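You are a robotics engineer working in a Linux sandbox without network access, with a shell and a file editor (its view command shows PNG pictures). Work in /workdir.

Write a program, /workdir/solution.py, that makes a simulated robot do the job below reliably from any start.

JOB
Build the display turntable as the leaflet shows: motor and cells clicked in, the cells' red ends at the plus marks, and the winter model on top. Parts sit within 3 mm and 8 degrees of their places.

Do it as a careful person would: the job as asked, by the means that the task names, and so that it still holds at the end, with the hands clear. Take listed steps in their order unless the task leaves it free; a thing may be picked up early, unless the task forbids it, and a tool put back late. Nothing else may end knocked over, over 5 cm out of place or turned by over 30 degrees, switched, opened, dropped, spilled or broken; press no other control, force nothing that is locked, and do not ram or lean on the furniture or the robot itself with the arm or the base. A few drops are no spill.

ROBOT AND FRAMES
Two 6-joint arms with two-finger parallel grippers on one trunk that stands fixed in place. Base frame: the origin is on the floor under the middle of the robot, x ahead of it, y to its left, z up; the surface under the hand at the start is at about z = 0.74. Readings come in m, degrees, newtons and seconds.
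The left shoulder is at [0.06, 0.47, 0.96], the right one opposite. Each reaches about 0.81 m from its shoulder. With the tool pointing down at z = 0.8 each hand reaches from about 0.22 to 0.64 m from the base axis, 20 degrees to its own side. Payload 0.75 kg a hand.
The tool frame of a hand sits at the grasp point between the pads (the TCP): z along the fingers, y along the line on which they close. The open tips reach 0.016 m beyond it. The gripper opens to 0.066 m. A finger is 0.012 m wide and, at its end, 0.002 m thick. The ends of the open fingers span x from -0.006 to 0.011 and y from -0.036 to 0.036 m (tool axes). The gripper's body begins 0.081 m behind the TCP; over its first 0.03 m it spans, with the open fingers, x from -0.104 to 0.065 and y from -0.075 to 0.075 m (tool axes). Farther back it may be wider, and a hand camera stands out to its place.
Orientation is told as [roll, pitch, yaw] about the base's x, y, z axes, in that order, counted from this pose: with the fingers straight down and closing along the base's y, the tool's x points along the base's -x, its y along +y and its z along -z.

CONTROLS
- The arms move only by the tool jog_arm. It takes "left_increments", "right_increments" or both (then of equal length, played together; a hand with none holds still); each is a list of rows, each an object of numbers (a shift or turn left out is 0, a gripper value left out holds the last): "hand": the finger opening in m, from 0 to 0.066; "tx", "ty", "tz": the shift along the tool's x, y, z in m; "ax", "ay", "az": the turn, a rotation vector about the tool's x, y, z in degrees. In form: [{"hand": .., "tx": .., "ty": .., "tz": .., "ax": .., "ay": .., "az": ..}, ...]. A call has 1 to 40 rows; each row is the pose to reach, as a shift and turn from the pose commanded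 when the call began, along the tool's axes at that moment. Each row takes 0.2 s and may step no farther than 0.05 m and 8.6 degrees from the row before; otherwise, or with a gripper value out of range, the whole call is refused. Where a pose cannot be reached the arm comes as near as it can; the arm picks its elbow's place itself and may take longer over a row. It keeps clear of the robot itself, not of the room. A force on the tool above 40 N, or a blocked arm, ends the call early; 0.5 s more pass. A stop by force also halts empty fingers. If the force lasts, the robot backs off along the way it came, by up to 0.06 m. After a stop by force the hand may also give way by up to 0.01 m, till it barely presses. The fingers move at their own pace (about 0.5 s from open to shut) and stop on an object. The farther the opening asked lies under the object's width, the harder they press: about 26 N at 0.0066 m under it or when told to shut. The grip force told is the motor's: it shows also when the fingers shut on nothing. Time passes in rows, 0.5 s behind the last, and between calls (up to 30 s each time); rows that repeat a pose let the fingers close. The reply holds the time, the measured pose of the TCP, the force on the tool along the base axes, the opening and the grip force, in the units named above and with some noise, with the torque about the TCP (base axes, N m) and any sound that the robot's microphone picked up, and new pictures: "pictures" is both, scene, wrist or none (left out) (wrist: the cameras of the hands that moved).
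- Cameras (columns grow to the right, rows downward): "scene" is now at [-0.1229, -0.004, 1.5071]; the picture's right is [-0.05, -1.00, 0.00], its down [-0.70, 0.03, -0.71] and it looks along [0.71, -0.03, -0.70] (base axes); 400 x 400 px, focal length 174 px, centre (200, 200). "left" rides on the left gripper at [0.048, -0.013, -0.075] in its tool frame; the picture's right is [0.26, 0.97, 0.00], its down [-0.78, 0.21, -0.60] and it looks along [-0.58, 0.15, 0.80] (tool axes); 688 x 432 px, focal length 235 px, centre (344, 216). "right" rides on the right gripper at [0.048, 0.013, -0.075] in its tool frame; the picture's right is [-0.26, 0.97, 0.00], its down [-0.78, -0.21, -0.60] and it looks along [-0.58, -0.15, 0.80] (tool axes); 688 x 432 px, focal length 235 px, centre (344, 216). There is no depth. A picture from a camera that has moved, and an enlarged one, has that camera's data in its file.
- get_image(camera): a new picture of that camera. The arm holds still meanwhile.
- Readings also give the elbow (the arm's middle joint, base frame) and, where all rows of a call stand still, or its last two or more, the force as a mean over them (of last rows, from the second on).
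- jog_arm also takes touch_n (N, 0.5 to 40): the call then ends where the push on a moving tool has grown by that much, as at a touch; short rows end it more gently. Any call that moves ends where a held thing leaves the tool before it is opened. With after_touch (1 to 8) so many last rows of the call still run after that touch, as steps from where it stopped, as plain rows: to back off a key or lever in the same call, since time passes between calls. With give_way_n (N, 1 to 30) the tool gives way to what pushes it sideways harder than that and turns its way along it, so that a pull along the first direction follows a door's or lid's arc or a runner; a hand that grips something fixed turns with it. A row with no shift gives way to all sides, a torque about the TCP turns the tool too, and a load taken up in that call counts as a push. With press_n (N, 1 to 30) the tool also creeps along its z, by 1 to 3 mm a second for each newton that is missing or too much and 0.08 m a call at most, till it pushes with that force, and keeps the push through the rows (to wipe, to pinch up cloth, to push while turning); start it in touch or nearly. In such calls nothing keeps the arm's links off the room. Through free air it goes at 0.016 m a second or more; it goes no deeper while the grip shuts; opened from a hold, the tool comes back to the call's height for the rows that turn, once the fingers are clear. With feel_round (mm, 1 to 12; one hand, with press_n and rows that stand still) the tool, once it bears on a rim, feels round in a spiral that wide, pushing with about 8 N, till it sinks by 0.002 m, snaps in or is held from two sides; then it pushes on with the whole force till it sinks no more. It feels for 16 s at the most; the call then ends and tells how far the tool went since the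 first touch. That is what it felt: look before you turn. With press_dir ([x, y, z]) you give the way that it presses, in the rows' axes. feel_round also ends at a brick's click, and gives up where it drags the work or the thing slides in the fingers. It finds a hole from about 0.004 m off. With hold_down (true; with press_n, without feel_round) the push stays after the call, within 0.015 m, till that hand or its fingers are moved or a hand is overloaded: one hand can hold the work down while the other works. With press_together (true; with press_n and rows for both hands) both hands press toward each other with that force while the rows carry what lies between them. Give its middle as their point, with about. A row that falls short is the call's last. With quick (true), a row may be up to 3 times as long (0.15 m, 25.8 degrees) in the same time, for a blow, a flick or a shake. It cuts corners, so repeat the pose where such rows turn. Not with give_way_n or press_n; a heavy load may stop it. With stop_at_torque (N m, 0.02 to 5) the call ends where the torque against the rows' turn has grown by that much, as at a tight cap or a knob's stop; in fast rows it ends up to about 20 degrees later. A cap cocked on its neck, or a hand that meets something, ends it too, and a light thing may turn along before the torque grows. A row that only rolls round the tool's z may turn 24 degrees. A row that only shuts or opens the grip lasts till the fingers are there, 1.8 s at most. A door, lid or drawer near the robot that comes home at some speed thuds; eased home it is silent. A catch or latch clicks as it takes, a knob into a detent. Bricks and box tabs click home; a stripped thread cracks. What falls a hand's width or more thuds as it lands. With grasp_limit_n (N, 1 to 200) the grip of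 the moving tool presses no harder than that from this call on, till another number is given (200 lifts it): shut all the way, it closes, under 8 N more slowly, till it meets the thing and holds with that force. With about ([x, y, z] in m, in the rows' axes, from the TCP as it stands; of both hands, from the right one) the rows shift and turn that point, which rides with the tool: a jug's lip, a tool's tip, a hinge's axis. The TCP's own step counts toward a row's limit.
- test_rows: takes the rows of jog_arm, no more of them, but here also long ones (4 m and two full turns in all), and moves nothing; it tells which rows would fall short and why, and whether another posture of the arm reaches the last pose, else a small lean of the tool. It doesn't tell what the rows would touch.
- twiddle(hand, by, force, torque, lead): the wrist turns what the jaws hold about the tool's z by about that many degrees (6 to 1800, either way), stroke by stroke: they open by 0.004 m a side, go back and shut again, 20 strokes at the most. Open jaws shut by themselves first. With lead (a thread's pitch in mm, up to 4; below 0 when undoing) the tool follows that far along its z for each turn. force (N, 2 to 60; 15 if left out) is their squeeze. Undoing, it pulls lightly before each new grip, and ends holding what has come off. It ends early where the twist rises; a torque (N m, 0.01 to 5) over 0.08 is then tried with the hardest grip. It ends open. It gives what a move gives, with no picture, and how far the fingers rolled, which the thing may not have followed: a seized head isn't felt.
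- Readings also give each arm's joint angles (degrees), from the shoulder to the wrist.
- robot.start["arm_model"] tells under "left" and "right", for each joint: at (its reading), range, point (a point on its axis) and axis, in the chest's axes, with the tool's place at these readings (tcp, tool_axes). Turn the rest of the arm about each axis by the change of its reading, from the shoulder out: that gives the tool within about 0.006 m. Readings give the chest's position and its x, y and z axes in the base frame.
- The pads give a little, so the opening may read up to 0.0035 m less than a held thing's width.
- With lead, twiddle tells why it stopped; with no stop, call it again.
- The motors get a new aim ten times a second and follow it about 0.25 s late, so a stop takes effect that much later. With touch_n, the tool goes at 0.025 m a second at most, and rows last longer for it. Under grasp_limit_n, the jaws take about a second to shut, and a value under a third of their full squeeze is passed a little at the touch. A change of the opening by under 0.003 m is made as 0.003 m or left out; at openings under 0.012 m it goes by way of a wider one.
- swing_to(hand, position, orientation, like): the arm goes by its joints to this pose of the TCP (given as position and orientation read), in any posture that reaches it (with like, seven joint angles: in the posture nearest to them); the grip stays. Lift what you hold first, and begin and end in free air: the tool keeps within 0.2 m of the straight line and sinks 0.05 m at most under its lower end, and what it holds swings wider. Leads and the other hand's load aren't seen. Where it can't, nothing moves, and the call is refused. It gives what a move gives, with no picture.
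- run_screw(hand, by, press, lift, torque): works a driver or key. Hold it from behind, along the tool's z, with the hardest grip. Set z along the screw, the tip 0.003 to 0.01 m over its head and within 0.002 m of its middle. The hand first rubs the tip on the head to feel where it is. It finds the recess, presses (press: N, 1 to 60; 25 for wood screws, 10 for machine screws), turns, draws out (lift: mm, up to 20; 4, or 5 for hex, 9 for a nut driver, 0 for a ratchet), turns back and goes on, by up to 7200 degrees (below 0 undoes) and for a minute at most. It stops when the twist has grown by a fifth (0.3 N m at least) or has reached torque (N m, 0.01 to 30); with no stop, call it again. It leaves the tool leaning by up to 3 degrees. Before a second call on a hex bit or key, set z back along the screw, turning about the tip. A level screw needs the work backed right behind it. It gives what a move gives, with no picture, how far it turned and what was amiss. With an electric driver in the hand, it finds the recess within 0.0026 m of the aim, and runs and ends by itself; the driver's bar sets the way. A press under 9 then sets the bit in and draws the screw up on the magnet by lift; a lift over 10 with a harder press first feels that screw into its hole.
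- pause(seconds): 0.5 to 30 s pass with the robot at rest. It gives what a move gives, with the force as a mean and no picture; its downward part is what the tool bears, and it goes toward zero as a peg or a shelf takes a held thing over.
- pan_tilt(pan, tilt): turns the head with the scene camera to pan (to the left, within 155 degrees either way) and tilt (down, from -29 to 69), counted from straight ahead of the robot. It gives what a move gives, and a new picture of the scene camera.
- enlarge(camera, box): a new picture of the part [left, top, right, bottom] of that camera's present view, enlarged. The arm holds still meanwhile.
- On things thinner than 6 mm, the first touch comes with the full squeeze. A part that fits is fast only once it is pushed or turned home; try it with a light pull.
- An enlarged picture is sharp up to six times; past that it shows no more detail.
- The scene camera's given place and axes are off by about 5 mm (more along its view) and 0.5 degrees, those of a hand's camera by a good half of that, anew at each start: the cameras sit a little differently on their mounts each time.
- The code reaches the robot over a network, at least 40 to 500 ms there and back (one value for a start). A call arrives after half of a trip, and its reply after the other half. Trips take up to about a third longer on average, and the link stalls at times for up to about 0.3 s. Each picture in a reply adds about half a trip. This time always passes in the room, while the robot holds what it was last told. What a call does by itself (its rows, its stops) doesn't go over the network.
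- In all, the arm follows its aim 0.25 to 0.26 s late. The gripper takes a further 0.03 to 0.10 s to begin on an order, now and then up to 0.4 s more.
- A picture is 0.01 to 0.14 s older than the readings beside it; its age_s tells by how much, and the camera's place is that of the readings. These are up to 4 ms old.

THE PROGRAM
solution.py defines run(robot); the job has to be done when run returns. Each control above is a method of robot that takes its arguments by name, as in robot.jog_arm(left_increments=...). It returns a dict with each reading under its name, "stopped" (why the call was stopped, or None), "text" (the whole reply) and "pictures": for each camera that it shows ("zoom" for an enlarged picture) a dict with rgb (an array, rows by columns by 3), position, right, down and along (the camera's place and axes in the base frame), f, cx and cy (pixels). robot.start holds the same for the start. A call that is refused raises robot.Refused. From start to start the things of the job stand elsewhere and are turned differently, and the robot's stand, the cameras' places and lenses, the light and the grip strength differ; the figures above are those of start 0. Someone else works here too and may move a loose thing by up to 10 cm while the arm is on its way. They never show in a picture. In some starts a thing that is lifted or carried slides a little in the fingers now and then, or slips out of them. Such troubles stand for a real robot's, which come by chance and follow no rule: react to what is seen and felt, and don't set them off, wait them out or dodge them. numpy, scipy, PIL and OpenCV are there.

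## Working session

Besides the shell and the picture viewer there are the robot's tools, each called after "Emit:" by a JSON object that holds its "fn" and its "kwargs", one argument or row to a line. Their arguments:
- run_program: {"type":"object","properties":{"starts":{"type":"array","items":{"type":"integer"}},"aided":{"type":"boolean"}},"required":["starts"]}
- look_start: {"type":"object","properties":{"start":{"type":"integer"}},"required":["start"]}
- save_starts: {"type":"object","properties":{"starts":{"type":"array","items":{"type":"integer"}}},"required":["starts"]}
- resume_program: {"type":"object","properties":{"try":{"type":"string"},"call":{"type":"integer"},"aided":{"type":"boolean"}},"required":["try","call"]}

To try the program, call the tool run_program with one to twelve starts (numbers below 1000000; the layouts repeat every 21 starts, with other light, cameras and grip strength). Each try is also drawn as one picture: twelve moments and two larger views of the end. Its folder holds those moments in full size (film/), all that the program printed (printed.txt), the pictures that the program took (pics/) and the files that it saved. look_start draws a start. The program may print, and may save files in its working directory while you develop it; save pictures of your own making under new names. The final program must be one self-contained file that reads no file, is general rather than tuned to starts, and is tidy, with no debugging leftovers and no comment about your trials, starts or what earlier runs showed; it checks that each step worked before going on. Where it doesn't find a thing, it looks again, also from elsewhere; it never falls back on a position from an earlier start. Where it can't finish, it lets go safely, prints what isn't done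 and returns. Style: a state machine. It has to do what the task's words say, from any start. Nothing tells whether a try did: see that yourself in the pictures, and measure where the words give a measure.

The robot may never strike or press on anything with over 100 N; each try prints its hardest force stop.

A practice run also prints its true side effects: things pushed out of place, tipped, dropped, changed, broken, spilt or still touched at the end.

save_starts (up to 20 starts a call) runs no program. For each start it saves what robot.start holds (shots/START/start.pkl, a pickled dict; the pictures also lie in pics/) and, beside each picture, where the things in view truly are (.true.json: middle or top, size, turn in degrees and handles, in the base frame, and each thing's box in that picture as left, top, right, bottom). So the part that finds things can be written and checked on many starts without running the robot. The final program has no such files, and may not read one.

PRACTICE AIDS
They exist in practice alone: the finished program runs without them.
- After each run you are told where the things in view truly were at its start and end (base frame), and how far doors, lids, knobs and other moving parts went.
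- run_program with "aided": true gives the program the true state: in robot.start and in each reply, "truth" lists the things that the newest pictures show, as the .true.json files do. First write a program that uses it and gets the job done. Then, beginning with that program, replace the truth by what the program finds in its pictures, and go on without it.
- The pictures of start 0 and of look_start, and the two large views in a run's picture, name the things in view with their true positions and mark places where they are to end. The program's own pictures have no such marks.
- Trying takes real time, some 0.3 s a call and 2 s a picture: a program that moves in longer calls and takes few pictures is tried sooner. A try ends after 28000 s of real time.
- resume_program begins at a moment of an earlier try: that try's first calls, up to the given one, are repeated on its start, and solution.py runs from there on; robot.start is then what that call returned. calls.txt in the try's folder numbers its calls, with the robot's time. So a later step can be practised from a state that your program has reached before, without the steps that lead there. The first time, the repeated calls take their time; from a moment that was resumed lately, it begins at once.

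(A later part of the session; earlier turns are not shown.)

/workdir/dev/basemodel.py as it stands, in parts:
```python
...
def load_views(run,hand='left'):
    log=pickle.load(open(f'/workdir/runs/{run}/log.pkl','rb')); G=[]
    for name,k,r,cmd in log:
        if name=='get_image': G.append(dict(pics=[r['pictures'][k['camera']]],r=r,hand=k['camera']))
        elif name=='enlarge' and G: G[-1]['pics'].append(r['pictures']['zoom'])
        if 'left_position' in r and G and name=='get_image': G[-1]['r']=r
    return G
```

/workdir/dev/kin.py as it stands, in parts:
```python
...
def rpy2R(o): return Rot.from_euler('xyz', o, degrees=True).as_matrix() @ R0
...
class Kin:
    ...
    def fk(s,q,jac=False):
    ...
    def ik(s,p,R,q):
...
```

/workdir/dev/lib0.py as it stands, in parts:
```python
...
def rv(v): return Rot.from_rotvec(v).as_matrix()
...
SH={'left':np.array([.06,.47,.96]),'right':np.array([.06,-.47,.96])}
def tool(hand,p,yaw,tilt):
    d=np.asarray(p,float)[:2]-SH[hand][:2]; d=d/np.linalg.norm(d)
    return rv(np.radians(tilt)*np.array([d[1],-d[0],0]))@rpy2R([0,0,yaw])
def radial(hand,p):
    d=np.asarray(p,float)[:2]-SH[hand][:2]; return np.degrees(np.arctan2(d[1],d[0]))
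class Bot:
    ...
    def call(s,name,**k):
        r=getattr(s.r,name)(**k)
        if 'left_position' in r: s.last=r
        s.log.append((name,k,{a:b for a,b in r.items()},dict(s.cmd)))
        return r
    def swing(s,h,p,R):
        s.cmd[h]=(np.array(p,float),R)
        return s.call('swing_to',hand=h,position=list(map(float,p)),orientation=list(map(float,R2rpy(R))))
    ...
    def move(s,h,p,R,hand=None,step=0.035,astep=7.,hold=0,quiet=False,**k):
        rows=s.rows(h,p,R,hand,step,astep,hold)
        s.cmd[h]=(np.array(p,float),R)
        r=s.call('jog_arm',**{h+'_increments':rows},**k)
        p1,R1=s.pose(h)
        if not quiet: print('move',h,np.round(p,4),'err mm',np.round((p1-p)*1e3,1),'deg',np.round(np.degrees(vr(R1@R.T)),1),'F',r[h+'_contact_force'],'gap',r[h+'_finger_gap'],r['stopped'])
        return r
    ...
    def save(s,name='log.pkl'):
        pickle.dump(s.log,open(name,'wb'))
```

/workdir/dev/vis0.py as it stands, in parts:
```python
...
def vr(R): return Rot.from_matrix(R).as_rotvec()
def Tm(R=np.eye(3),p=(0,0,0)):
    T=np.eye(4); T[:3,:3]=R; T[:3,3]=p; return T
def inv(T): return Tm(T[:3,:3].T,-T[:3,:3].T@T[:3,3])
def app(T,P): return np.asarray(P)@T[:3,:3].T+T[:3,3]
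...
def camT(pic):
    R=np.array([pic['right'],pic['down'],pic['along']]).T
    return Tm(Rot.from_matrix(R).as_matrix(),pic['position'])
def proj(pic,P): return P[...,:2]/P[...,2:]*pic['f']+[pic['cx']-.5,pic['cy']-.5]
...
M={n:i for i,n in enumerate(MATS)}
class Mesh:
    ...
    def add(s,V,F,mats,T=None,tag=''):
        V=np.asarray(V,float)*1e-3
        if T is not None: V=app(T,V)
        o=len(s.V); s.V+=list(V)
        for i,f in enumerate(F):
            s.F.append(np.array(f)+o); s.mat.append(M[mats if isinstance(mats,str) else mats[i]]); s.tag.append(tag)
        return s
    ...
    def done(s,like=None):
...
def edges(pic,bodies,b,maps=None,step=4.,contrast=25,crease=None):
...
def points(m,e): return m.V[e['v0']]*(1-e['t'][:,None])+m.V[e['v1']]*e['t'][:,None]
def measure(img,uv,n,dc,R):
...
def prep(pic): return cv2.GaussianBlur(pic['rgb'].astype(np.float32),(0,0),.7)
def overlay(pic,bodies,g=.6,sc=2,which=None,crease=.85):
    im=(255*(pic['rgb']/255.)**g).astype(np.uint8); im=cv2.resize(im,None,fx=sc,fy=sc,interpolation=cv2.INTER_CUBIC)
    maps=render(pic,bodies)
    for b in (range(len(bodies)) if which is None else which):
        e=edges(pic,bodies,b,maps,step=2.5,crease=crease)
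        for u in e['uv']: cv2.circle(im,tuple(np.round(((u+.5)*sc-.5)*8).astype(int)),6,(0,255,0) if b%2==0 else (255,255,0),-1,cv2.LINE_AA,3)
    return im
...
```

View /tmp/m.png

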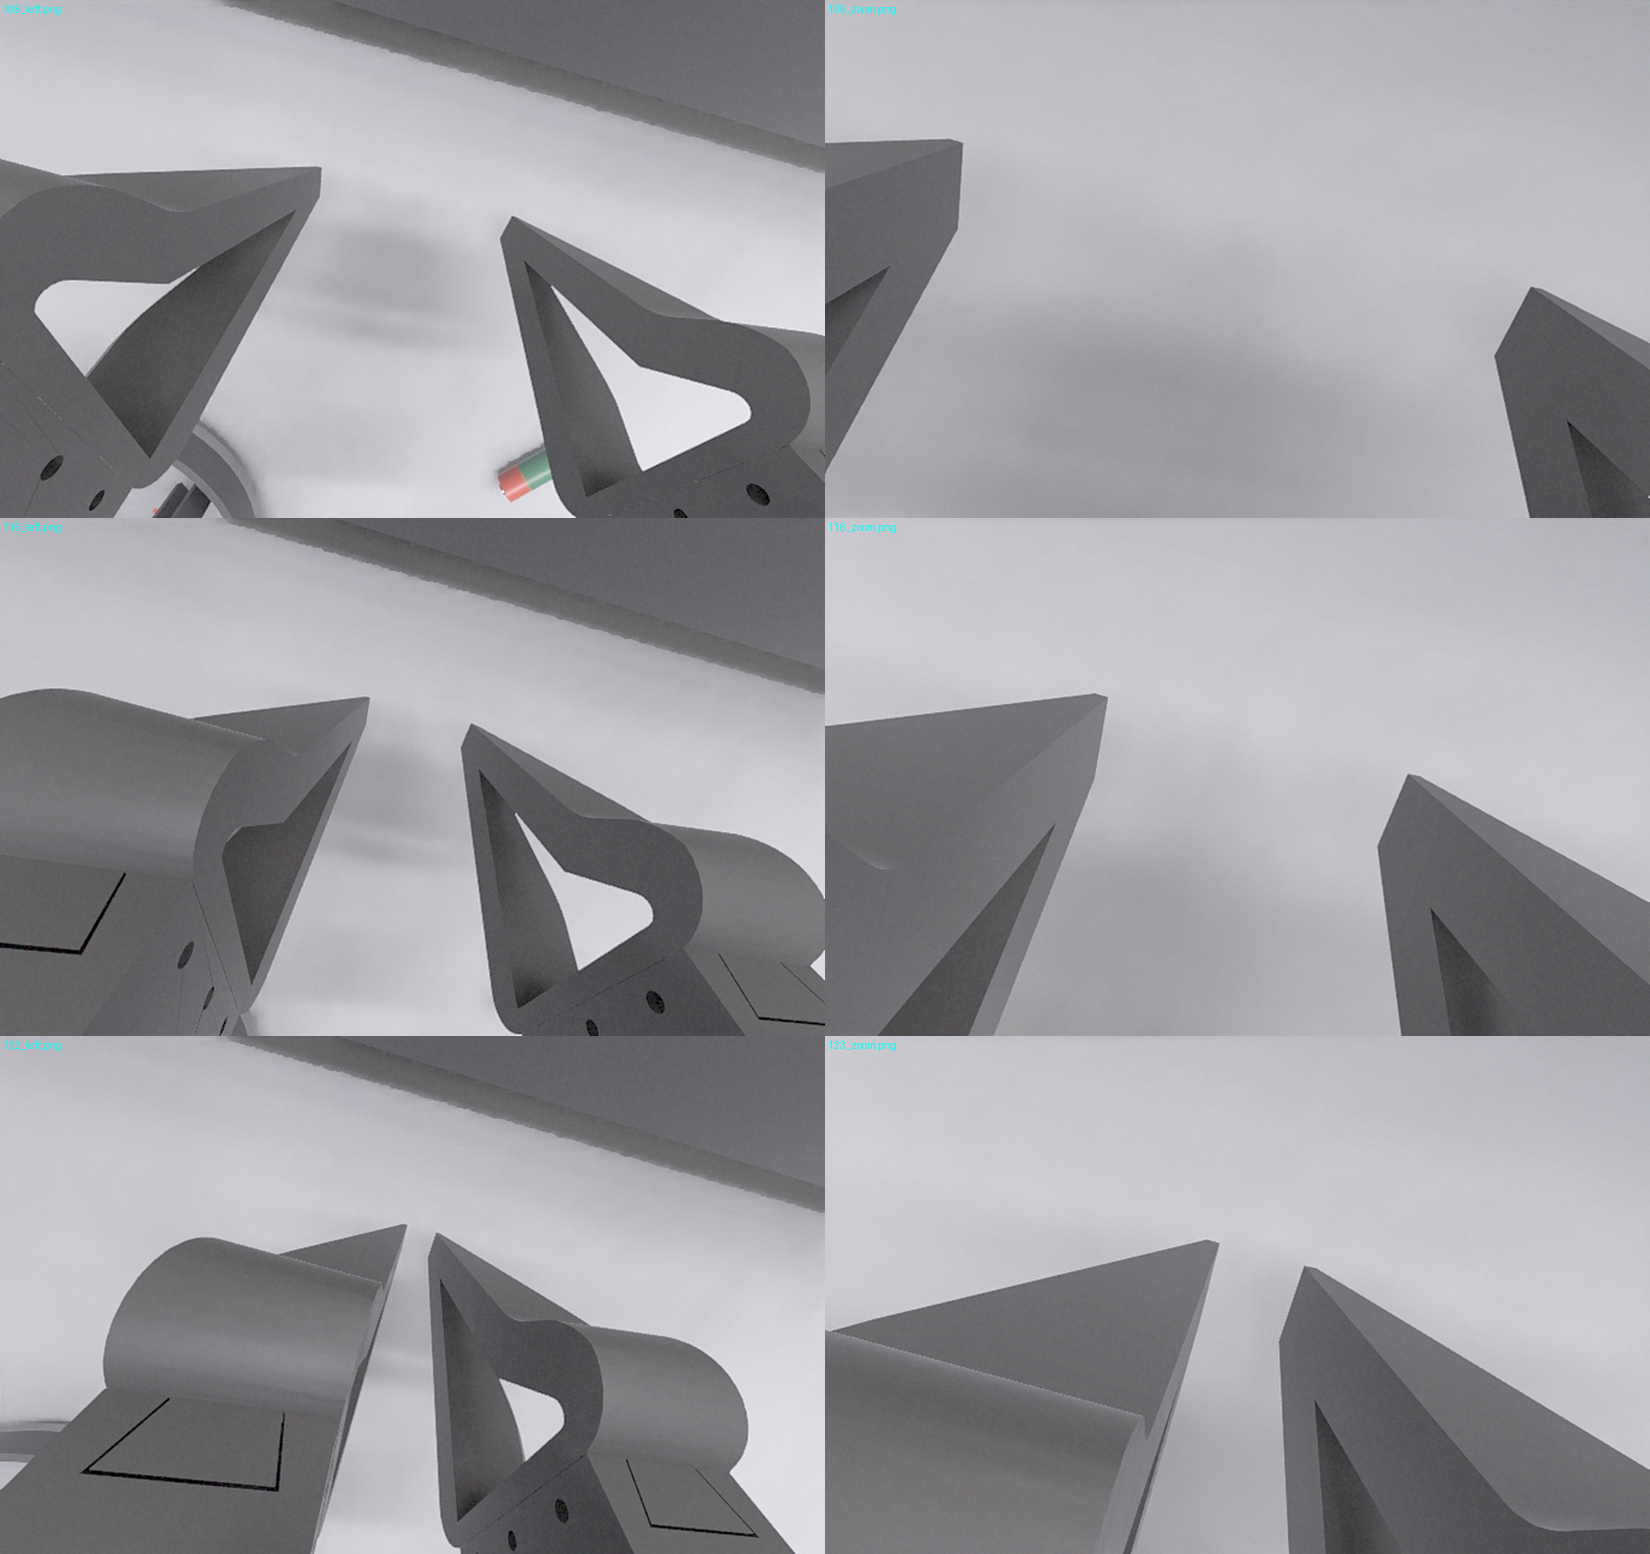

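```bash
cd /workdir; cat > /tmp/a.py <<'EOF'
import sys,time; sys.path.insert(0,'/workdir/dev')
from basemodel import *
from kin import rpy2R
np.set_printoptions(suppress=True,linewidth=200,precision=2)
for h in ('left','right'):
    X=[]
    for s in range(20):
        st=pickle.load(open(f'shots/{s}/start.pkl','rb'))
        X.append(inv(Tm(rpy2R(st[h+'_orientation']),st[h+'_position']))@camT(st['pictures'][h]))
    X=np.array(X); print(h,np.round(X.mean(0),5)[:3].tolist(),X.std(0).max())
    if h=='left': Xl=X.mean(0)
G=load_views('006_start19')[12:]
V=[G[0],G[2],G[4]]; gaps=[.066,.0351,.0099]
def tri(name,side,zoom,pts):
    A=[];b=[]
    for k,(g,gap,p) in enumerate(zip(V,gaps,pts)):
        if p is None: continue
        pic=g['pics'][zoom]; u=(p[0]-825*zoom)/1.2; v=(p[1]-518*k)/1.2
        d=Xl[:3,:3]@[(u-pic['cx'])/pic['f'],(v-pic['cy'])/pic['f'],1]; d/=np.linalg.norm(d)
        o=Xl[:3,3]-[0,side*gap/2,0]; Pm=np.eye(3)-np.outer(d,d); A.append(Pm); b.append(Pm@o)
    x,r,_,_=np.linalg.lstsq(np.vstack(A),np.hstack(b),rcond=None); print(name,side,x*1e3,np.sqrt(r)*1e3)
tri('A',1,1,[(1532,288),(1408,774),(1305,1266)])
tri('B',1,1,[(1495,356),(1378,847),(1279,1341)])
tri('A2',1,1,[(1540,290),(1419,776),(1315,1268)])
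tri('apex',1,1,[(1568,422),(1430,908),(1315,1399)])
tri('hole bl',1,0,[(585,497),(517,1008),(457,1522)])
tri('hole kink',1,0,[(640,366),(565,871),None])
tri('root+x',1,0,[(790,446),(684,951),(588,1456)])
tri('bulge top',1,0,[(722,321),(640,822),(552,1320)])
tri('bulge r',1,0,[(810,400),(703,900),(603,1400)])
tri('concave',1,0,[(660,316),(585,818),(518,1319)])
tri('root-x',1,0,[(565,510),(497,1015),(443,1530)])
tri('bulge outer',1,0,[None,(735,834),(660,1337)])
tri('A',-1,1,[(963,143),(1108,697),(1219,1243)])
tri('B',-1,1,[(958,229),(1094,778),None])
tri('A2',-1,1,[(950,139),(1094,693),(1207,1240)])
tri('apex',-1,1,[(889,266),(1055,823),None])
tri('hole bl',-1,0,[(151,458),(251,985),None])
tri('hole kink',-1,0,[(170,283),(283,822),None])
tri('bulge outer',-1,0,[None,(55,689),(205,1238)])
EOF
python3 /tmp/a.py
```

```text
left [[0.25623, -0.77588, -0.5765, 0.04818], [0.96661, 0.20563, 0.15288, -0.01276], [-7e-05, -0.59643, 0.80267, -0.07491]] 0.0013281015180073002
right [[-0.25589, -0.77585, -0.5767, 0.04818], [0.9667, -0.20537, -0.15265, 0.01272], [-1e-05, -0.59656, 0.80257, -0.07579]] 0.0010238011455464123
A 1 [11.87  0.09 13.75] [0.17]
B 1 [ 1.96  0.07 13.74] [0.06]
A2 1 [11.73  1.43 14.2 ] [0.14]
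apex 1 [ 5.71  1.85 -3.94] [0.19]
hole bl 1 [-14.31   7.62 -57.5 ] [0.15]
hole kink 1 [ 14.13   6.07 -45.37] [0.02]
root+x 1 [ 22.63   8.16 -61.13] [0.17]
bulge top 1 [ 29.13   6.35 -47.44] [0.64]
bulge r 1 [ 28.32   7.58 -58.3 ] [0.06]
concave 1 [ 22.77   6.77 -40.47] [0.4]
root-x 1 [-20.93   6.8  -57.54] [1.]
bulge outer 1 [ 30.71  21.11 -48.  ] [0.14]
A -1 [11.85  0.12 14.27] [0.1]
B -1 [ 1.92  0.27 14.08] [0.08]
A2 -1 [11.86 -1.32 14.34] [0.07]
apex -1 [ 5.73 -1.67 -3.83] [0.09]
hole bl -1 [-14.28  -7.3  -57.44] [0.02]
hole kink -1 [ 13.78  -6.16 -45.03] [0.12]
bulge outer -1 [ 31.4  -24.37 -49.55] [0.12]
```

```bash
cd /workdir; cat > dev/e4.py <<'EOF'
def run(robot):
    b=Bot(robot); rng=np.random.default_rng(1)
    T={t['name']:t for t in robot.start['truth']}
    C=np.array(T['turntable base']['centre'])*[1,1,0]+[0,0,.75]
    b.swing('right',[0.3,-0.45,1.05],rpy2R([0,0,0]))
    b.swing('left',[0.3,0.45,1.05],rpy2R([0,0,0]))
    for h in ('left','right'):
        s=1 if h=='left' else -1
        for off,hh,dy in (((-.2,.12),.12,0),((-.08,.05),.11,30),((-.12,-.06),.13,-50),((-.03,.16),.12,-50),((-.2,.3),.14,20),((-.22,0),.11,0),((-.05,.04),.12,-110),((-.15,.1),.22,60)):
            p=C+[off[0],off[1]*s,hh]; p[0]=max(p[0],.25)
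            d=C-p; yaw=np.degrees(np.arctan2(d[1],d[0])); 
            if abs(dy)>100: yaw=radial(h,p)+dy*s
            tilt=0
            while np.linalg.norm(p-tool(h,p,yaw,tilt)[:,2]*.2-SH[h])>.585 and tilt<45: tilt+=3
            R=tool(h,p,yaw,tilt)
            b.move(h,p,R,quiet=True,hold=1)
            b.call('get_image',camera=h)
            for k in range(3):
                b.move(h,p+rng.normal(size=3)*.012,rv(rng.normal(size=3)*.03)@R,quiet=True,hold=1)
            b.call('get_image',camera=h)
        b.swing(h,[0.3,0.45*s,1.05],rpy2R([0,0,0]))
    b.save()
EOF
cat dev/lib0.py dev/e4.py > solution.py
```

```text
(no output)
```

Emit:
{"fn": "run_program", "kwargs": {
  "starts": [4,7,12,6],
  "aided": true
}}

```text
start 4: the program ran to its end; ended at 122 s after 100 calls; force stops 0; side effects: none; picture: runs/007_start4/film.png
truly, at the start (base frame, m): turntable base middle [0.468, -0.015, 0.768], turned -93.0 degrees; small gear middle [0.308, 0.149, 0.746], turned 175.0 degrees; large gear middle [0.569, 0.156, 0.746], turned -113.0 degrees; orange roller middle [0.527, 0.371, 0.749], turned -109.0 degrees; orange roller middle [0.554, 0.302, 0.749], turned -84.0 degrees; orange roller middle [0.681, 0.179, 0.749], turned -161.0 degrees; turntable platter middle [0.577, -0.265, 0.758], turned 166.0 degrees; mounted winter model middle [0.371, -0.353, 0.766], turned 89.0 degrees; small motor middle [0.433, 0.155, 0.752], turned -20.0 degrees; green cell middle [0.442, 0.292, 0.75], turned -4.0 degrees; green cell middle [0.475, 0.207, 0.747], turned -146.0 degrees; cell rest middle [0.496, 0.285, 0.745], turned -90.0 degrees; roller rest middle [0.606, 0.285, 0.744], turned -90.0 degrees
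truly, at the end (base frame, m): turntable base middle [0.468, -0.015, 0.768], turned -93.0 degrees; small gear middle [0.308, 0.149, 0.746], turned 175.0 degrees; large gear middle [0.569, 0.156, 0.746], turned -113.0 degrees; orange roller middle [0.527, 0.371, 0.749], turned -109.0 degrees; orange roller middle [0.554, 0.302, 0.749], turned -84.0 degrees; turntable platter middle [0.577, -0.265, 0.758], turned 166.0 degrees; mounted winter model middle [0.371, -0.353, 0.766], turned 89.0 degrees; small motor middle [0.433, 0.155, 0.752], turned -20.0 degrees; green cell middle [0.442, 0.292, 0.75], turned -4.0 degrees; green cell middle [0.475, 0.207, 0.747], turned -146.0 degrees; model tool chest middle [0.221, 0.69, 0.748], turned -80.0 degrees; turret shell middle [0.306, 0.708, 0.752], turned -84.0 degrees; cell rest middle [0.496, 0.285, 0.745], turned -90.0 degrees

start 7: the program ran to its end; ended at 119 s after 100 calls; force stops 0; side effects: none; picture: runs/007_start7/film.png
truly, at the start (base frame, m): turntable base middle [0.375, -0.073, 0.768], turned 97.0 degrees; small gear middle [0.512, -0.104, 0.746], turned -170.0 degrees; large gear middle [0.659, 0.18, 0.746], turned 0.0 degrees; orange roller middle [0.544, -0.047, 0.749], turned 174.0 degrees; orange roller middle [0.433, 0.162, 0.749], turned -68.0 degrees; turntable platter middle [0.59, -0.264, 0.758], turned -178.0 degrees; mounted winter model middle [0.567, -0.472, 0.766], turned 3.0 degrees; small motor middle [0.58, 0.157, 0.752], turned -82.0 degrees; green cell middle [0.398, 0.402, 0.747], turned -147.0 degrees; green cell middle [0.442, 0.277, 0.747], turned -105.0 degrees; cell rest middle [0.511, 0.291, 0.745], turned -76.0 degrees; roller rest middle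 [0.606, 0.285, 0.744], turned -90.0 degrees
truly, at the end (base frame, m): turntable base middle [0.375, -0.073, 0.768], turned 97.0 degrees; small gear middle [0.512, -0.104, 0.746], turned -170.0 degrees; large gear middle [0.659, 0.18, 0.746], turned 0.0 degrees; orange roller middle [0.544, -0.047, 0.749], turned 174.0 degrees; orange roller middle [0.285, 0.147, 0.749], turned 62.0 degrees; orange roller middle [0.433, 0.162, 0.749], turned -68.0 degrees; turntable platter middle [0.59, -0.264, 0.758], turned -178.0 degrees; mounted winter model middle [0.567, -0.472, 0.766], turned 3.0 degrees; green cell middle [0.398, 0.402, 0.747], turned -147.0 degrees; green cell middle [0.442, 0.277, 0.747], turned -105.0 degrees; model tool chest middle [0.221, 0.69, 0.748], turned -80.0 degrees; turret shell middle [0.306, 0.708, 0.752], turned -84.0 degrees; cell rest middle [0.511, 0.291, 0.745], turned -76.0 degrees

start 12: the program ran to its end; ended at 134 s after 100 calls; force stops 0; side effects: none; picture: runs/007_start12/film.png
truly, at the start (base frame, m): turntable base middle [0.384, -0.024, 0.768], turned -129.0 degrees; small gear middle [0.56, -0.015, 0.746], turned 26.0 degrees; large gear middle [0.749, 0.395, 0.746], turned -27.0 degrees; orange roller middle [0.565, 0.037, 0.749], turned -135.0 degrees; orange roller middle [0.629, 0.45, 0.749], turned 99.0 degrees; orange roller middle [0.679, 0.239, 0.749], turned -29.0 degrees; turntable platter middle [0.518, -0.267, 0.758], turned -88.0 degrees; mounted winter model middle [0.532, -0.442, 0.766], turned -60.0 degrees; small motor middle [0.409, 0.145, 0.752], turned 22.0 degrees; green cell middle [0.583, 0.175, 0.747], turned 57.0 degrees; green cell middle [0.53, 0.159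, 0.747], turned 120.0 degrees; cell rest middle [0.496, 0.285, 0.745], turned -90.0 degrees; roller rest middle [0.606, 0.285, 0.744], turned -90.0 degrees; model aerial middle [0.466, 0.63, 0.776], turned -90.0 degrees; model fuel can middle [0.291, 0.62, 0.751], turned -75.0 degrees
truly, at the end (base frame, m): turntable base middle [0.384, -0.024, 0.768], turned -129.0 degrees; small gear middle [0.56, -0.015, 0.746], turned 26.0 degrees; large gear middle [0.749, 0.395, 0.746], turned -27.0 degrees; orange roller middle [0.565, 0.037, 0.749], turned -135.0 degrees; orange roller middle [0.629, 0.45, 0.749], turned 99.0 degrees; orange roller middle [0.679, 0.239, 0.749], turned -29.0 degrees; turntable platter middle [0.518, -0.267, 0.758], turned -88.0 degrees; mounted winter model middle [0.532, -0.442, 0.766], turned -60.0 degrees; small motor middle [0.409, 0.145, 0.752], turned 22.0 degrees; green cell middle [0.53, 0.159, 0.747], turned 120.0 degrees; model fuel can middle [0.291, 0.62, 0.751], turned -75.0 degrees; model tool chest middle [0.221, 0.69, 0.748], turned -80.0 degrees; turret shell middle [0.306, 0.708, 0.752], turned -84.0 degrees; cell rest middle [0.496, 0.285, 0.745], turned -90.0 degrees

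start 6: the program ran to its end; ended at 116 s after 100 calls; force stops 0; side effects: none; picture: runs/007_start6/film.png
truly, at the start (base frame, m): turntable base middle [0.495, -0.035, 0.768], turned -88.0 degrees; small gear middle [0.711, 0.28, 0.746], turned -90.0 degrees; large gear middle [0.386, 0.277, 0.746], turned 85.0 degrees; orange roller middle [0.662, 0.351, 0.749], turned 121.0 degrees; orange roller middle [0.393, 0.173, 0.749], turned -127.0 degrees; orange roller middle [0.621, 0.176, 0.749], turned -35.0 degrees; turntable platter middle [0.392, -0.28, 0.758], turned -177.0 degrees; mounted winter model middle [0.624, -0.405, 0.766], turned -106.0 degrees; small motor middle [0.543, 0.139, 0.752], turned -166.0 degrees; green cell middle [0.54, 0.295, 0.752], turned -170.0 degrees; green cell middle [0.509, 0.208, 0.747], turned 173.0 degrees; cell rest middle [0.501, 0.305, 0.745], turned -96.0 degrees; roller rest middle [0.606, 0.285, 0.744], turned -90.0 degrees; turntable leaflet middle [0.746, -0.09, 0.873], turned -80.0 degrees
truly, at the end (base frame, m): turntable base middle [0.495, -0.035, 0.768], turned -88.0 degrees; small gear middle [0.711, 0.28, 0.746], turned -90.0 degrees; large gear middle [0.386, 0.277, 0.746], turned 85.0 degrees; orange roller middle [0.662, 0.351, 0.749], turned 121.0 degrees; orange roller middle [0.393, 0.173, 0.749], turned -127.0 degrees; turntable platter middle [0.392, -0.28, 0.758], turned -177.0 degrees; mounted winter model middle [0.624, -0.405, 0.766], turned -106.0 degrees; green cell middle [0.54, 0.295, 0.752], turned -170.0 degrees; green cell middle [0.509, 0.208, 0.747], turned 173.0 degrees; model fuel can middle [0.291, 0.62, 0.751], turned -75.0 degrees; model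 tool chest middle [0.221, 0.69, 0.748], turned -80.0 degrees; turret shell middle [0.306, 0.708, 0.752], turned -84.0 degrees; cell rest middle [0.501, 0.305, 0.745], turned -96.0 degrees
```

```bash
cd /workdir; cat > /tmp/a.py <<'EOF'
import sys; sys.path.insert(0,'/workdir/dev')
from kin import *
np.set_printoptions(suppress=True,linewidth=200,precision=2)
for s in (4,7,12,6):
  st=pickle.load(open(f'/workdir/shots/{s}/start.pkl','rb'))
  log=pickle.load(open(f'/workdir/runs/007_start{s}/log.pkl','rb'))
  for h in ('left','right'):
    K=Kin(st['arm_model'][h],np.array([0,0,.96]))
    qp=None; D=[]
    for name,k,r,cmd in log:
        if name not in('jog_arm','swing_to'): continue
        q=np.radians(r[h+'_joint angles'])[J]
        qm=K.ik(np.array(r[h+'_position']),rpy2R(r[h+'_orientation']),q)
        qc=K.ik(*cmd[h],q)
        p,R,Jm=K.fk(qm,True)
        if h+'_increments' in k:
            tau=Jm.T@np.r_[r[h+'_contact_force'],r[h+'_wrist_torque']]
            w=p-R[:,2]*.2; el=np.array(r[h+'_elbow']); sh=K.pt[1]; com=p-R[:,2]*.11
            ax=Jm[3:].T; g=np.array([0,0,-1.])
            t=lambda j,o,P: ax[j]@np.cross(P-o,g)
            G=[0,.9*t(1,sh,el)+.9*t(1,sh,w)+.9*t(1,sh,com),.9*t(2,el,w)+.9*t(2,el,com),.9*t(3,w,com),.9*t(4,w,com),0]
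            D.append(np.r_[np.degrees(qc-qm),np.degrees(qm-qp),tau,G])
        qp=qm
    D=np.array(D); L,dq,tau,G=D[:,:6],D[:,6:12],D[:,12:18],D[:,18:]
    out=[]
    for j in range(6):
        ok=(np.abs(dq[:,j])>.25)&(np.abs(L).max(1)<4); sg=np.sign(dq[ok,j])
        A=np.c_[sg,sg*np.abs(G[ok,j]),G[ok,j]] if j in(1,2,4) else sg[:,None]
        x=np.linalg.lstsq(A,L[ok,j],rcond=None)[0]
        A2=np.c_[L[:,j],G[:,j]]; y=np.linalg.lstsq(A2,tau[:,j],rcond=None)[0]
        out.append(f'j{j} {x} sd {np.std(A@x-L[ok,j]):.2f} k {y} sd {np.std(A2@y-tau[:,j]):.2f}')
    print(s,h,'G',G.mean(0),G.std(0)); print('   '+'\n   '.join(out))
EOF
python3 /tmp/a.py | head -42
```

```text
4 left G [0.   1.06 0.5  0.   0.   0.  ] [0.   0.24 0.04 0.   0.01 0.  ]
   j0 [-0.04] sd 0.36 k [0.09 0.  ] sd 0.24
   j1 [-0.16  0.72 -0.9 ] sd 0.67 k [0.11 0.29] sd 0.59
   j2 [ 1.22 -1.86 -1.28] sd 1.12 k [-0.05  0.12] sd 1.78
   j3 [0.15] sd 0.38 k [-0.04 12.01] sd 0.09
   j4 [ 0.04 15.41 -6.91] sd 0.70 k [  0.04 -45.64] sd 1.29
   j5 [0.11] sd 0.64 k [0. 0.] sd 0.02
4 right G [ 0.    1.    0.49 -0.   -0.    0.  ] [0.   0.24 0.04 0.   0.   0.  ]
   j0 [0.06] sd 0.21 k [-0.38  0.  ] sd 0.22
   j1 [-0.08  0.82 -0.87] sd 0.48 k [0.18 0.15] sd 0.64
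   j2 [-0.89  2.67 -1.22] sd 0.79 k [-0.82 -1.41] sd 1.44
   j3 [0.11] sd 0.14 k [ 0.12 15.76] sd 0.10
   j4 [ 0.02 62.68  9.44] sd 0.44 k [  0.23 -65.88] sd 1.03
   j5 [0.18] sd 0.30 k [-0.02  0.  ] sd 0.02
7 left G [ 0.    1.1   0.51 -0.    0.    0.  ] [0.   0.22 0.04 0.   0.01 0.  ]
   j0 [0.02] sd 0.10 k [0.03 0.  ] sd 0.28
   j1 [ 0.13  0.48 -0.91] sd 0.47 k [0.06 0.24] sd 0.57
   j2 [ 2.09 -3.55 -1.53] sd 0.60 k [-0.08  0.08] sd 1.67
   j3 [0.12] sd 0.16 k [-0.11 17.27] sd 0.10
   j4 [  0.05 -11.12 -18.5 ] sd 0.45 k [  0.04 -30.26] sd 1.28
   j5 [0.16] sd 0.18 k [0. 0.] sd 0.02
7 right G [ 0.    0.8   0.46 -0.   -0.    0.  ] [0.   0.22 0.03 0.   0.   0.  ]
   j0 [0.15] sd 0.12 k [-0.08  0.  ] sd 0.21
   j1 [ 0.15  0.56 -0.95] sd 0.21 k [-0.06 -0.05] sd 0.47
   j2 [-0.65  2.29 -0.99] sd 0.25 k [-2.47 -2.55] sd 0.60
   j3 [0.09] sd 0.17 k [-0.15 -1.77] sd 0.09
   j4 [  0.24 -14.12 -33.5 ] sd 0.23 k [ 0.55 15.31] sd 0.72
   j5 [0.14] sd 0.25 k [-0.02  0.  ] sd 0.03
12 left G [ 0.    1.01  0.49 -0.   -0.    0.  ] [0.   0.23 0.04 0.   0.   0.  ]
   j0 [0.02] sd 0.14 k [-0.56  0.  ] sd 0.21
   j1 [ 0.56  0.31 -1.03] sd 0.33 k [0.3  0.42] sd 0.54
   j2 [ 1.34 -1.84 -1.12] sd 0.60 k [-1.35 -1.09] sd 1.56
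   j3 [0.17] sd 0.15 k [-0.23  3.3 ] sd 0.09
   j4 [-0.04 64.36 -2.48] sd 0.35 k [  0.46 -49.6 ] sd 1.32
   j5 [0.14] sd 0.24 k [0.01 0.  ] sd 0.03
12 right G [ 0.    0.9   0.47 -0.   -0.    0.  ] [0.   0.23 0.03 0.   0.   0.  ]
   j0 [0.12] sd 0.25 k [-0.15  0.  ] sd 0.20
   j1 [-0.02  0.81 -0.94] sd 0.35 k [0.04 0.11] sd 0.49
   j2 [-0.39  1.79 -1.15] sd 0.37 k [-1.97 -2.45] sd 0.93
   j3 [0.15] sd 0.15 k [-0.01  6.56] sd 0.10
   j4 [  0.27 -90.63 -55.97] sd 0.30 k [  0.88 -15.28] sd 0.87
   j5 [0.13] sd 0.23 k [0.02 0.  ] sd 0.03
```

```bash
cd /workdir; cat > /tmp/a.py <<'EOF'
import sys; sys.path.insert(0,'/workdir/dev')
from kin import *
np.set_printoptions(suppress=True,linewidth=200,precision=2)
for s in (4,):
  st=pickle.load(open(f'/workdir/shots/{s}/start.pkl','rb'))
  log=pickle.load(open(f'/workdir/runs/007_start{s}/log.pkl','rb'))
  for h in ('left',):
    K=Kin(st['arm_model'][h],np.array([0,0,.96]))
    qp=None; D=[]
    for name,k,r,cmd in log:
        if name not in('jog_arm','swing_to'): continue
        q=np.radians(r[h+'_joint angles'])[J]
        qm=K.ik(np.array(r[h+'_position']),rpy2R(r[h+'_orientation']),q)
        qc=K.ik(*cmd[h],q)
        p,R,Jm=K.fk(qm,True)
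        if h+'_increments' in k:
            tau=Jm.T@np.r_[r[h+'_contact_force'],r[h+'_wrist_torque']]
            extra=[l for l in r['text'].split('\n') if not any(l.startswith(x) for x in('time','left_','right_','chest','head'))]
            print(np.degrees(qm).round().astype(int),np.degrees(qc-qm),np.sign(qm-qp).astype(int),tau,extra or '')
        qp=qm
EOF
python3 /tmp/a.py | cut -c1-260
```

```text
[ 60  21 100   0  61  29] [-0.09 -0.57 -0.36  0.06 -0.6  -0.18] [ 1  1 -1 -1 -1  1] [-0.08  0.21  1.4  -0.1   0.83 -0.03] ["left joints allow a turn about the tool's z of: [200.0, -140.0]"]
[ 58  20 102   3  59  27] [-0.18 -1.77  0.38  0.46 -0.27 -0.51] [-1 -1  1  1 -1 -1] [-0.14 -0.27 -2.02 -0.1  -1.17 -0.03] ["left joints allow a turn about the tool's z of: [200.0, -150.0]"]
[ 61  20 102   0  61  30] [ 0.13 -1.45 -0.22 -0.36 -0.23  0.41] [ 1  1 -1 -1  1  1] [-0.08  0.6   0.05  0.05 -0.29  0.06] ["left joints allow a turn about the tool's z of: [200.0, -140.0]"]
[ 62  22 100   0  61  30] [ 0.14 -0.4  -0.24 -0.25 -0.63  0.12] [ 1  1 -1 -1  1 -1] [-0.36  0.48  1.7  -0.08  0.96  0.05] ["left joints allow a turn about the tool's z of: [200.0, -140.0]"]
[53 45 59  0 76 21] [ 0.26 -0.7  -0.41  0.21 -0.04  0.01] [-1  1 -1  1  1 -1] [ 0.17  1.24  2.25  0.01  1.38 -0.01] ["left joints allow a turn about the tool's z of: [190.0, -150.0]"]
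[53 46 59  2 77 22] [ 0.17 -0.82 -0.11  0.29 -0.11  0.22] [ 1  1 -1  1  1  1] [-0.39  0.13  0.76 -0.2   0.59  0.01] ["left joints allow a turn about the tool's z of: [190.0, -150.0]"]
[57 46 60  1 75 25] [-0.17 -1.17 -0.35  0.02 -0.11  0.1 ] [ 1  1  1 -1 -1  1] [ 0.   -0.76 -1.79  0.08 -1.2   0.01] ["left joints allow a turn about the tool's z of: [200.0, -150.0]"]
[52 57 39 -1 88 22] [ 0.11  0.25 -2.57  0.01  1.32 -0.2 ] [-1  1 -1 -1  1 -1] [-0.08  1.16  2.45  0.07  2.1   0.01] ["left joints allow a turn about the tool's z of: [190.0, -150.0]"]
[62 52 47  0 69 88] [-0.07 -2.57  0.52 -0.32 -0.55  0.18] [ 1 -1  1  1 -1  1] [ 0.3  -0.57 -2.48  0.15 -2.21  0.02] ["left joints allow a turn about the tool's z of: [260.0, -80.0]"]
[64 55 39 -2 71 90] [-0.2  -0.88 -0.3  -0.   -0.07  0.  ] [ 1  1 -1 -1  1  1] [0.42 1.38 2.4  0.23 1.91 0.02] ["left joints allow a turn about the tool's z of: [260.0, -80.0]"]
[63 55 41  0 71 89] [-0.06 -1.5   0.1   0.36 -0.22 -0.27] [-1 -1  1  1  1 -1] [ 0.09 -1.11 -1.6   0.02 -1.13 -0.01] ["left joints allow a turn about the tool's z of: [260.0, -80.0]"]
[60 49 52  3 66 86] [ 0.27 -2.15 -0.24  0.02 -0.11 -0.14] [-1 -1  1  1 -1 -1] [-0.41 -0.52 -2.43 -0.17 -2.03 -0.02] ["left joints allow a turn about the tool's z of: [260.0, -90.0]"]
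[ 41  36  77   0  70 -38] [-0.06 -1.91 -0.14 -0.03 -0.01 -0.44] [-1 -1  1 -1  1 -1] [ 0.01 -0.12 -1.76  0.03 -1.25  0.03] ["left joints allow a turn about the tool's z of: [130.0, -210.0]"]
[ 41  36  73  -1  71 -38] [ 0.2  -0.44 -0.99 -0.23  0.1   0.24] [ 1 -1 -1 -1  1  1] [-0.25  0.5   1.38  0.01  0.86  0.05] ["left joints allow a turn about the tool's z of: [130.0, -210.0]"]
[ 40  36  79   1  66 -41] [-0.25 -1.91  0.11  0.36 -0.16 -0.26] [-1  1  1  1 -1 -1] [-0.02 -0.38 -1.9  -0.03 -1.23  0.  ] ["left joints allow a turn about the tool's z of: [130.0, -210.0]"]
[ 40  37  78   1  69 -41] [-0.28 -0.39 -1.01 -0.05  0.19 -0.18] [-1  1 -1 -1  1  1] [-0.09  0.22  1.45  0.    0.95  0.03] ["left joints allow a turn about the tool's z of: [130.0, -210.0]"]
[ 42  -4 130   0  55 -15] [-0.17 -1.25  0.55 -0.1  -0.57  0.07] [ 1 -1  1 -1 -1  1] [-0.26 -0.08 -1.42 -0.06 -0.88  0.05] ["left joints allow a turn about the tool's z of: [160.0, -190.0]"]
[ 43  -6 132  -2  56 -15] [-0.39 -1.11  0.26 -0.12 -0.04 -0.37] [ 1 -1  1 -1  1  1] [ 0.03 -0.41 -2.2   0.03 -1.24  0.03] ["left joints allow a turn about the tool's z of: [160.0, -190.0]"]
[ 44  -6 131  -3  55 -13] [-0.17 -0.61 -0.67 -0.1  -0.23 -0.19] [ 1  1 -1 -1 -1  1] [-0.21  0.52  0.87 -0.05  0.31 -0.  ] ["left joints allow a turn about the tool's z of: [160.0, -180.0]"]
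[ 39  -3 131   0  54 -17] [-0.15  0.04 -0.64  0.28 -0.35 -0.13] [-1  1 -1  1 -1 -1] [0.18 0.59 2.   0.14 0.91 0.03] ["left joints allow a turn about the tool's z of: [150.0, -190.0]"]
[69 40 70  0 72 68] [-0.15 -0.26 -0.7  -0.13 -0.37  0.1 ] [ 1  1 -1 -1  1  1] [-0.14  0.64  2.01  0.    1.31 -0.  ] ["left joints allow a turn about the tool's z of: [240.0, -100.0]"]
[67 40 70  2 72 63] [-0.31  0.01 -1.3   0.47  0.19 -0.69] [-1  1 -1  1  1 -1] [0.25 0.6  2.04 0.01 1.33 0.02] ["left joints allow a turn about the tool's z of: [230.0, -110.0]"]
[70 41 71 -1 69 71] [-0.35 -0.13 -0.31 -0.14 -0.18  0.08] [ 1  1  1 -1 -1  1] [ 0.1  -0.81 -0.58  0.06 -0.04 -0.  ] ["left joints allow a turn about the tool's z of: [240.0, -100.0]"]
[69 38 71 -2 72 67] [-0.17 -1.8  -0.27 -0.15  0.14 -0.37] [-1 -1  1 -1  1 -1] [-0.26  0.12 -1.53 -0.1  -1.37 -0.01] ["left joints allow a turn about the tool's z of: [240.0, -100.0]"]
[  51   52   45    0   84 -110] [-0.06 -0.24 -1.11 -0.07  0.37 -0.13] [-1  1 -1  1  1 -1] [-0.11  1.29  2.33 -0.07  1.72  0.01] ["left joints allow a turn about the tool's z of: [60.0, -280.0]"]
[  50   59   33    0   89 -110] [ 0.15 -0.98  0.38 -0.13 -0.48  0.03] [-1  1 -1 -1  1 -1] [0.1  1.25 2.41 0.1  2.22 0.03] ["left joints allow a turn about the tool's z of: [60.0, -280.0]"]
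[  52   54   45   -2   83 -108] [-0.01 -2.61  0.77 -0.16 -0.66  0.43] [ 1 -1  1 -1 -1  1] [-0.3  -0.08 -2.14 -0.09 -2.21 -0.02] ["left joints allow a turn about the tool's z of: [60.0, -280.0]"]
[  50   69   17    1   98 -112] [ -0.38  21.29 -43.85   1.34  22.51  -0.07] [-1  1 -1  1  1 -1] [0.61 2.48 1.92 0.11 1.17 0.04] ['left hand out of reach, approached as far as the arm can: row 1 (row 1: joint 2 at its end (1 is at the shoulder); short by 0.008 
[57 21 80 -1 79 24] [-1.07  0.44 -3.18  1.22  1.99 -1.8 ] [ 1 -1  1 -1 -1  1] [-0.29  0.19 -1.88 -0.11 -1.63  0.  ] ["left joints allow a turn about the tool's z of: [200.0, -150.0]"]
[58 18 87 -1 75 26] [-1.08  0.45 -3.06  1.25  1.62 -1.89] [ 1 -1  1 -1 -1  1] [-0.35  0.38 -1.38 -0.16 -1.13 -0.01] ["left joints allow a turn about the tool's z of: [200.0, -140.0]"]
[57 18 84 -1 76 23] [-1.21  1.5  -3.77  1.41  1.85 -2.05] [-1  1 -1  1  1 -1] [-0.18  0.42  1.42 -0.06  0.77  0.02] ["left joints allow a turn about the tool's z of: [190.0, -150.0]"]
[59 24 77 -2 81 25] [-0.91  2.03 -4.64  0.8   2.54 -1.38] [ 1  1 -1 -1  1  1] [-0.13  0.57  1.77  0.06  1.05 -0.01] ["left joints allow a turn about the tool's z of: [200.0, -150.0]"]
```

```bash
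cd /workdir; cat > dev/fitgen.py <<'EOF'
import sys,time; sys.path.insert(0,'/workdir/dev')
from basemodel import *
np.set_printoptions(suppress=True,linewidth=200,precision=2)
def dT(x): return Tm(rv(x[:3]),x[3:6])
CHROMA=[M[n] for n in ('red','green','orange','yellow','brass','felt')]
def collect(pic,m,T,R,crease=None,others=(),keep=None):
    e=edges(pic,[(m,T)]+list(others),0,step=3,crease=crease,contrast=15)
    if keep is not None:
        ok=keep(pic,e,m); e={k:v[ok] for k,v in e.items()}
    if len(e['uv'])<5: return None
    if 'img' not in pic: pic['img']=prep(pic)
    ch=(np.isin(e['ma'],CHROMA)|np.isin(e['mb'],CHROMA))&(e['ma']!=e['mb'])
    e['dc'][ch]-=e['dc'][ch].mean(1,keepdims=True)
    weak=(np.linalg.norm(e['dc'],axis=1)<15)|(~ch&(np.isin(e['ma'],[M['can'],M['white'],M['steel']])|np.isin(e['mb'],[M['can'],M['white'],M['steel']])))
    e['dc'][weak]=1
    d,g=measure(pic['img'],e['uv'],e['n'],e['dc'],R)
    d2,g2=measure(pic['img'],e['uv'],e['n'],-e['dc'],R); sw=weak&(g2>g); d[sw]=d2[sw]; g[sw]=g2[sw]
    e['q']=e['uv']+d[:,None]*e['n']; e['w']=np.clip((g-2)/10,0,1); e['pic']=pic
    return e
def res(e,m,T): return ((proj(e['pic'],app(T,points(m,e)))-e['q'])*e['n']).sum(1)
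def bundle(make,P,fixed,obs,Ts,Rs,keep=None,crease_below=4,prior=30,poseprior=0):
    """obs: list of (pic, pose index, pre (camera<-frame), post)"""
    P=dict(P); keys=[k for k in P if k not in fixed]; nk=len(keys)
    for R in Rs:
        m=make(P); dV=[]
        for k in keys:
            Q=dict(P); Q[k]+=.01; dV.append((make(Q,m).V-m.V)/.01)
        dV=np.array(dV).reshape(nk,len(m.V),3)
        ES=[collect(pic,m,A@Ts[i]@B,R,crease=.85 if R<=crease_below else None,keep=keep) for pic,i,A,B in obs]
        x=np.zeros(nk); V0=m.V.copy()
        for it in range(5):
            n=nk+6*len(Ts); H=np.zeros((n,n)); b=np.zeros(n); allr=[]
            for e,(pic,i,A,B) in zip(ES,obs):
                if e is None: continue
                T=A@Ts[i]@B; X=points(m,e); Pc=app(T,X); r=res(e,m,T)
                gc=np.c_[e['n'][:,0],e['n'][:,1],-(e['n']*Pc[:,:2]).sum(1)/Pc[:,2]]*pic['f']/Pc[:,2:]; gm=gc@T[:3,:3]
                Jp=((dV[:,e['v0']]*(1-e['t'])[None,:,None]+dV[:,e['v1']]*e['t'][None,:,None])*gm[None]).sum(2).T
                g2=gc@(A@Ts[i])[:3,:3]
                J=np.c_[Jp,np.cross(app(B,X),g2),g2]; w=e['w']/(1+(r/(R*.25))**2); idx=np.r_[np.arange(nk),nk+6*i+np.arange(6)]
                H[np.ix_(idx,idx)]+=J.T@(J*w[:,None]); b[idx]+=J.T@(w*r); allr.append(r[e['w']>.5])
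            H[np.arange(nk),np.arange(nk)]+=prior
            H[np.arange(nk,n),np.arange(nk,n)]+=np.tile(np.r_[[1e3+poseprior]*3,[1e4]*3],len(Ts))
            dx=-np.linalg.solve(H,b); x+=dx[:nk]; m.V=V0+np.tensordot(x,dV,1)
            Ts=[T@dT(dx[nk+6*i:][:6]) for i,T in enumerate(Ts)]
        for k,v in zip(keys,x): P[k]+=float(v)
    print('median',np.median(np.abs(np.concatenate(allr))).round(2),{k:round(v,2) for k,v in P.items()})
    return P,Ts
EOF
cat > dev/fitfinger.py <<'EOF'
from fitgen import *
XL=Tm(Rot.from_matrix(np.array([[0.25623,-0.77588,-0.5765],[0.96661,0.20563,0.15288],[0,-0.59643,0.80267]])).as_matrix(),(0.04818,-0.01275,-0.0753))
FP=dict(x0=1.9,x1=11.9,zt=14.,yt=0.1,t=1.35,xa=22.,xb=-20.,yi=7.,yoa=21.,yob=21.,za=-38.,zb=-55.)
def finger(side):
    def make(P,like=None):
        p=type('P',(),P); m=Mesh()
        yi=lambda z:p.yt+(p.yi-p.yt)*(p.zt-z)/(p.zt+55)
        V=[(p.x0,p.yt,p.zt),(p.x1,p.yt,p.zt),(p.x1,p.yt+p.t,p.zt+.2),(p.x0,p.yt+p.t,p.zt+.2),(p.xb,yi(p.zb),p.zb),(p.xa,yi(p.za),p.za),(p.xa,p.yoa,p.za),(p.xb,p.yob,p.zb)]
        F=[[0,1,2,3],[7,6,5,4],[0,4,5,1],[1,5,6,2],[2,6,7,3],[3,7,4,0]]
        if side<0: V=[(x,-y,z) for x,y,z in V]; F=[f[::-1] for f in F]
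        return V,F
    return make
def both(gap):
    def make(P,like=None):
        m=Mesh()
        for s in (1,-1):
            V,F=finger(s)(P); m.add(V,F,'finger',Tm(p=(0,s*gap/2,0)))
        return m.done(like)
    return make
def keep(pic,e,m):
    z=points(m,e)[:,2]; x=points(m,e)[:,0]
    return (z>-.022)|((z>-.045)&(x<0))
if __name__=='__main__':
    G=load_views('006_start19')[12:]
    gaps=[.066,.0499,.0351,.02,.0099]
    # one mesh with both fingers cannot share the gap, so each finger is an observation of its own
    def mk(P,like=None):
        V,F=finger(1)(P); return Mesh().add(V,F,'finger').done(like)
    obs=[]
    MIR=np.diag([1.,-1,1,1])
    for g,gap in zip(G,gaps):
        for pic in g['pics']:
            obs.append((pic,0,inv(XL),Tm(p=(0,gap/2,0))))
            if gap>.03: obs.append((pic,0,inv(XL),MIR@Tm(p=(0,gap/2,0))))
    P,Ts=bundle(mk,FP,{'za','zb','yob','zt','x1'},obs,[np.eye(4)],[10,8,6,4,3,2.5],keep=keep,crease_below=0,poseprior=1e7)
    print(Ts[0][:3,3]*1e3,np.degrees(vr(Ts[0][:3,:3])))
    save('/tmp/m.png',[overlay(G[i]['pics'][j],[(both(gaps[i])(P),inv(XL)@Ts[0])],sc=1,g=.5) for i in (0,2) for j in (0,1)])
EOF
cd dev; python3 fitfinger.py
```

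```text
median 0.2 {'x0': 1.95, 'x1': 11.9, 'zt': 14.0, 'yt': -0.13, 't': 1.62, 'xa': 22.43, 'xb': -22.34, 'yi': 6.75, 'yoa': 24.83, 'yob': 21.0, 'za': -38.0, 'zb': -55.0}
[ 0.03  0.22 -0.66] [0.11 0.01 0.16]
```

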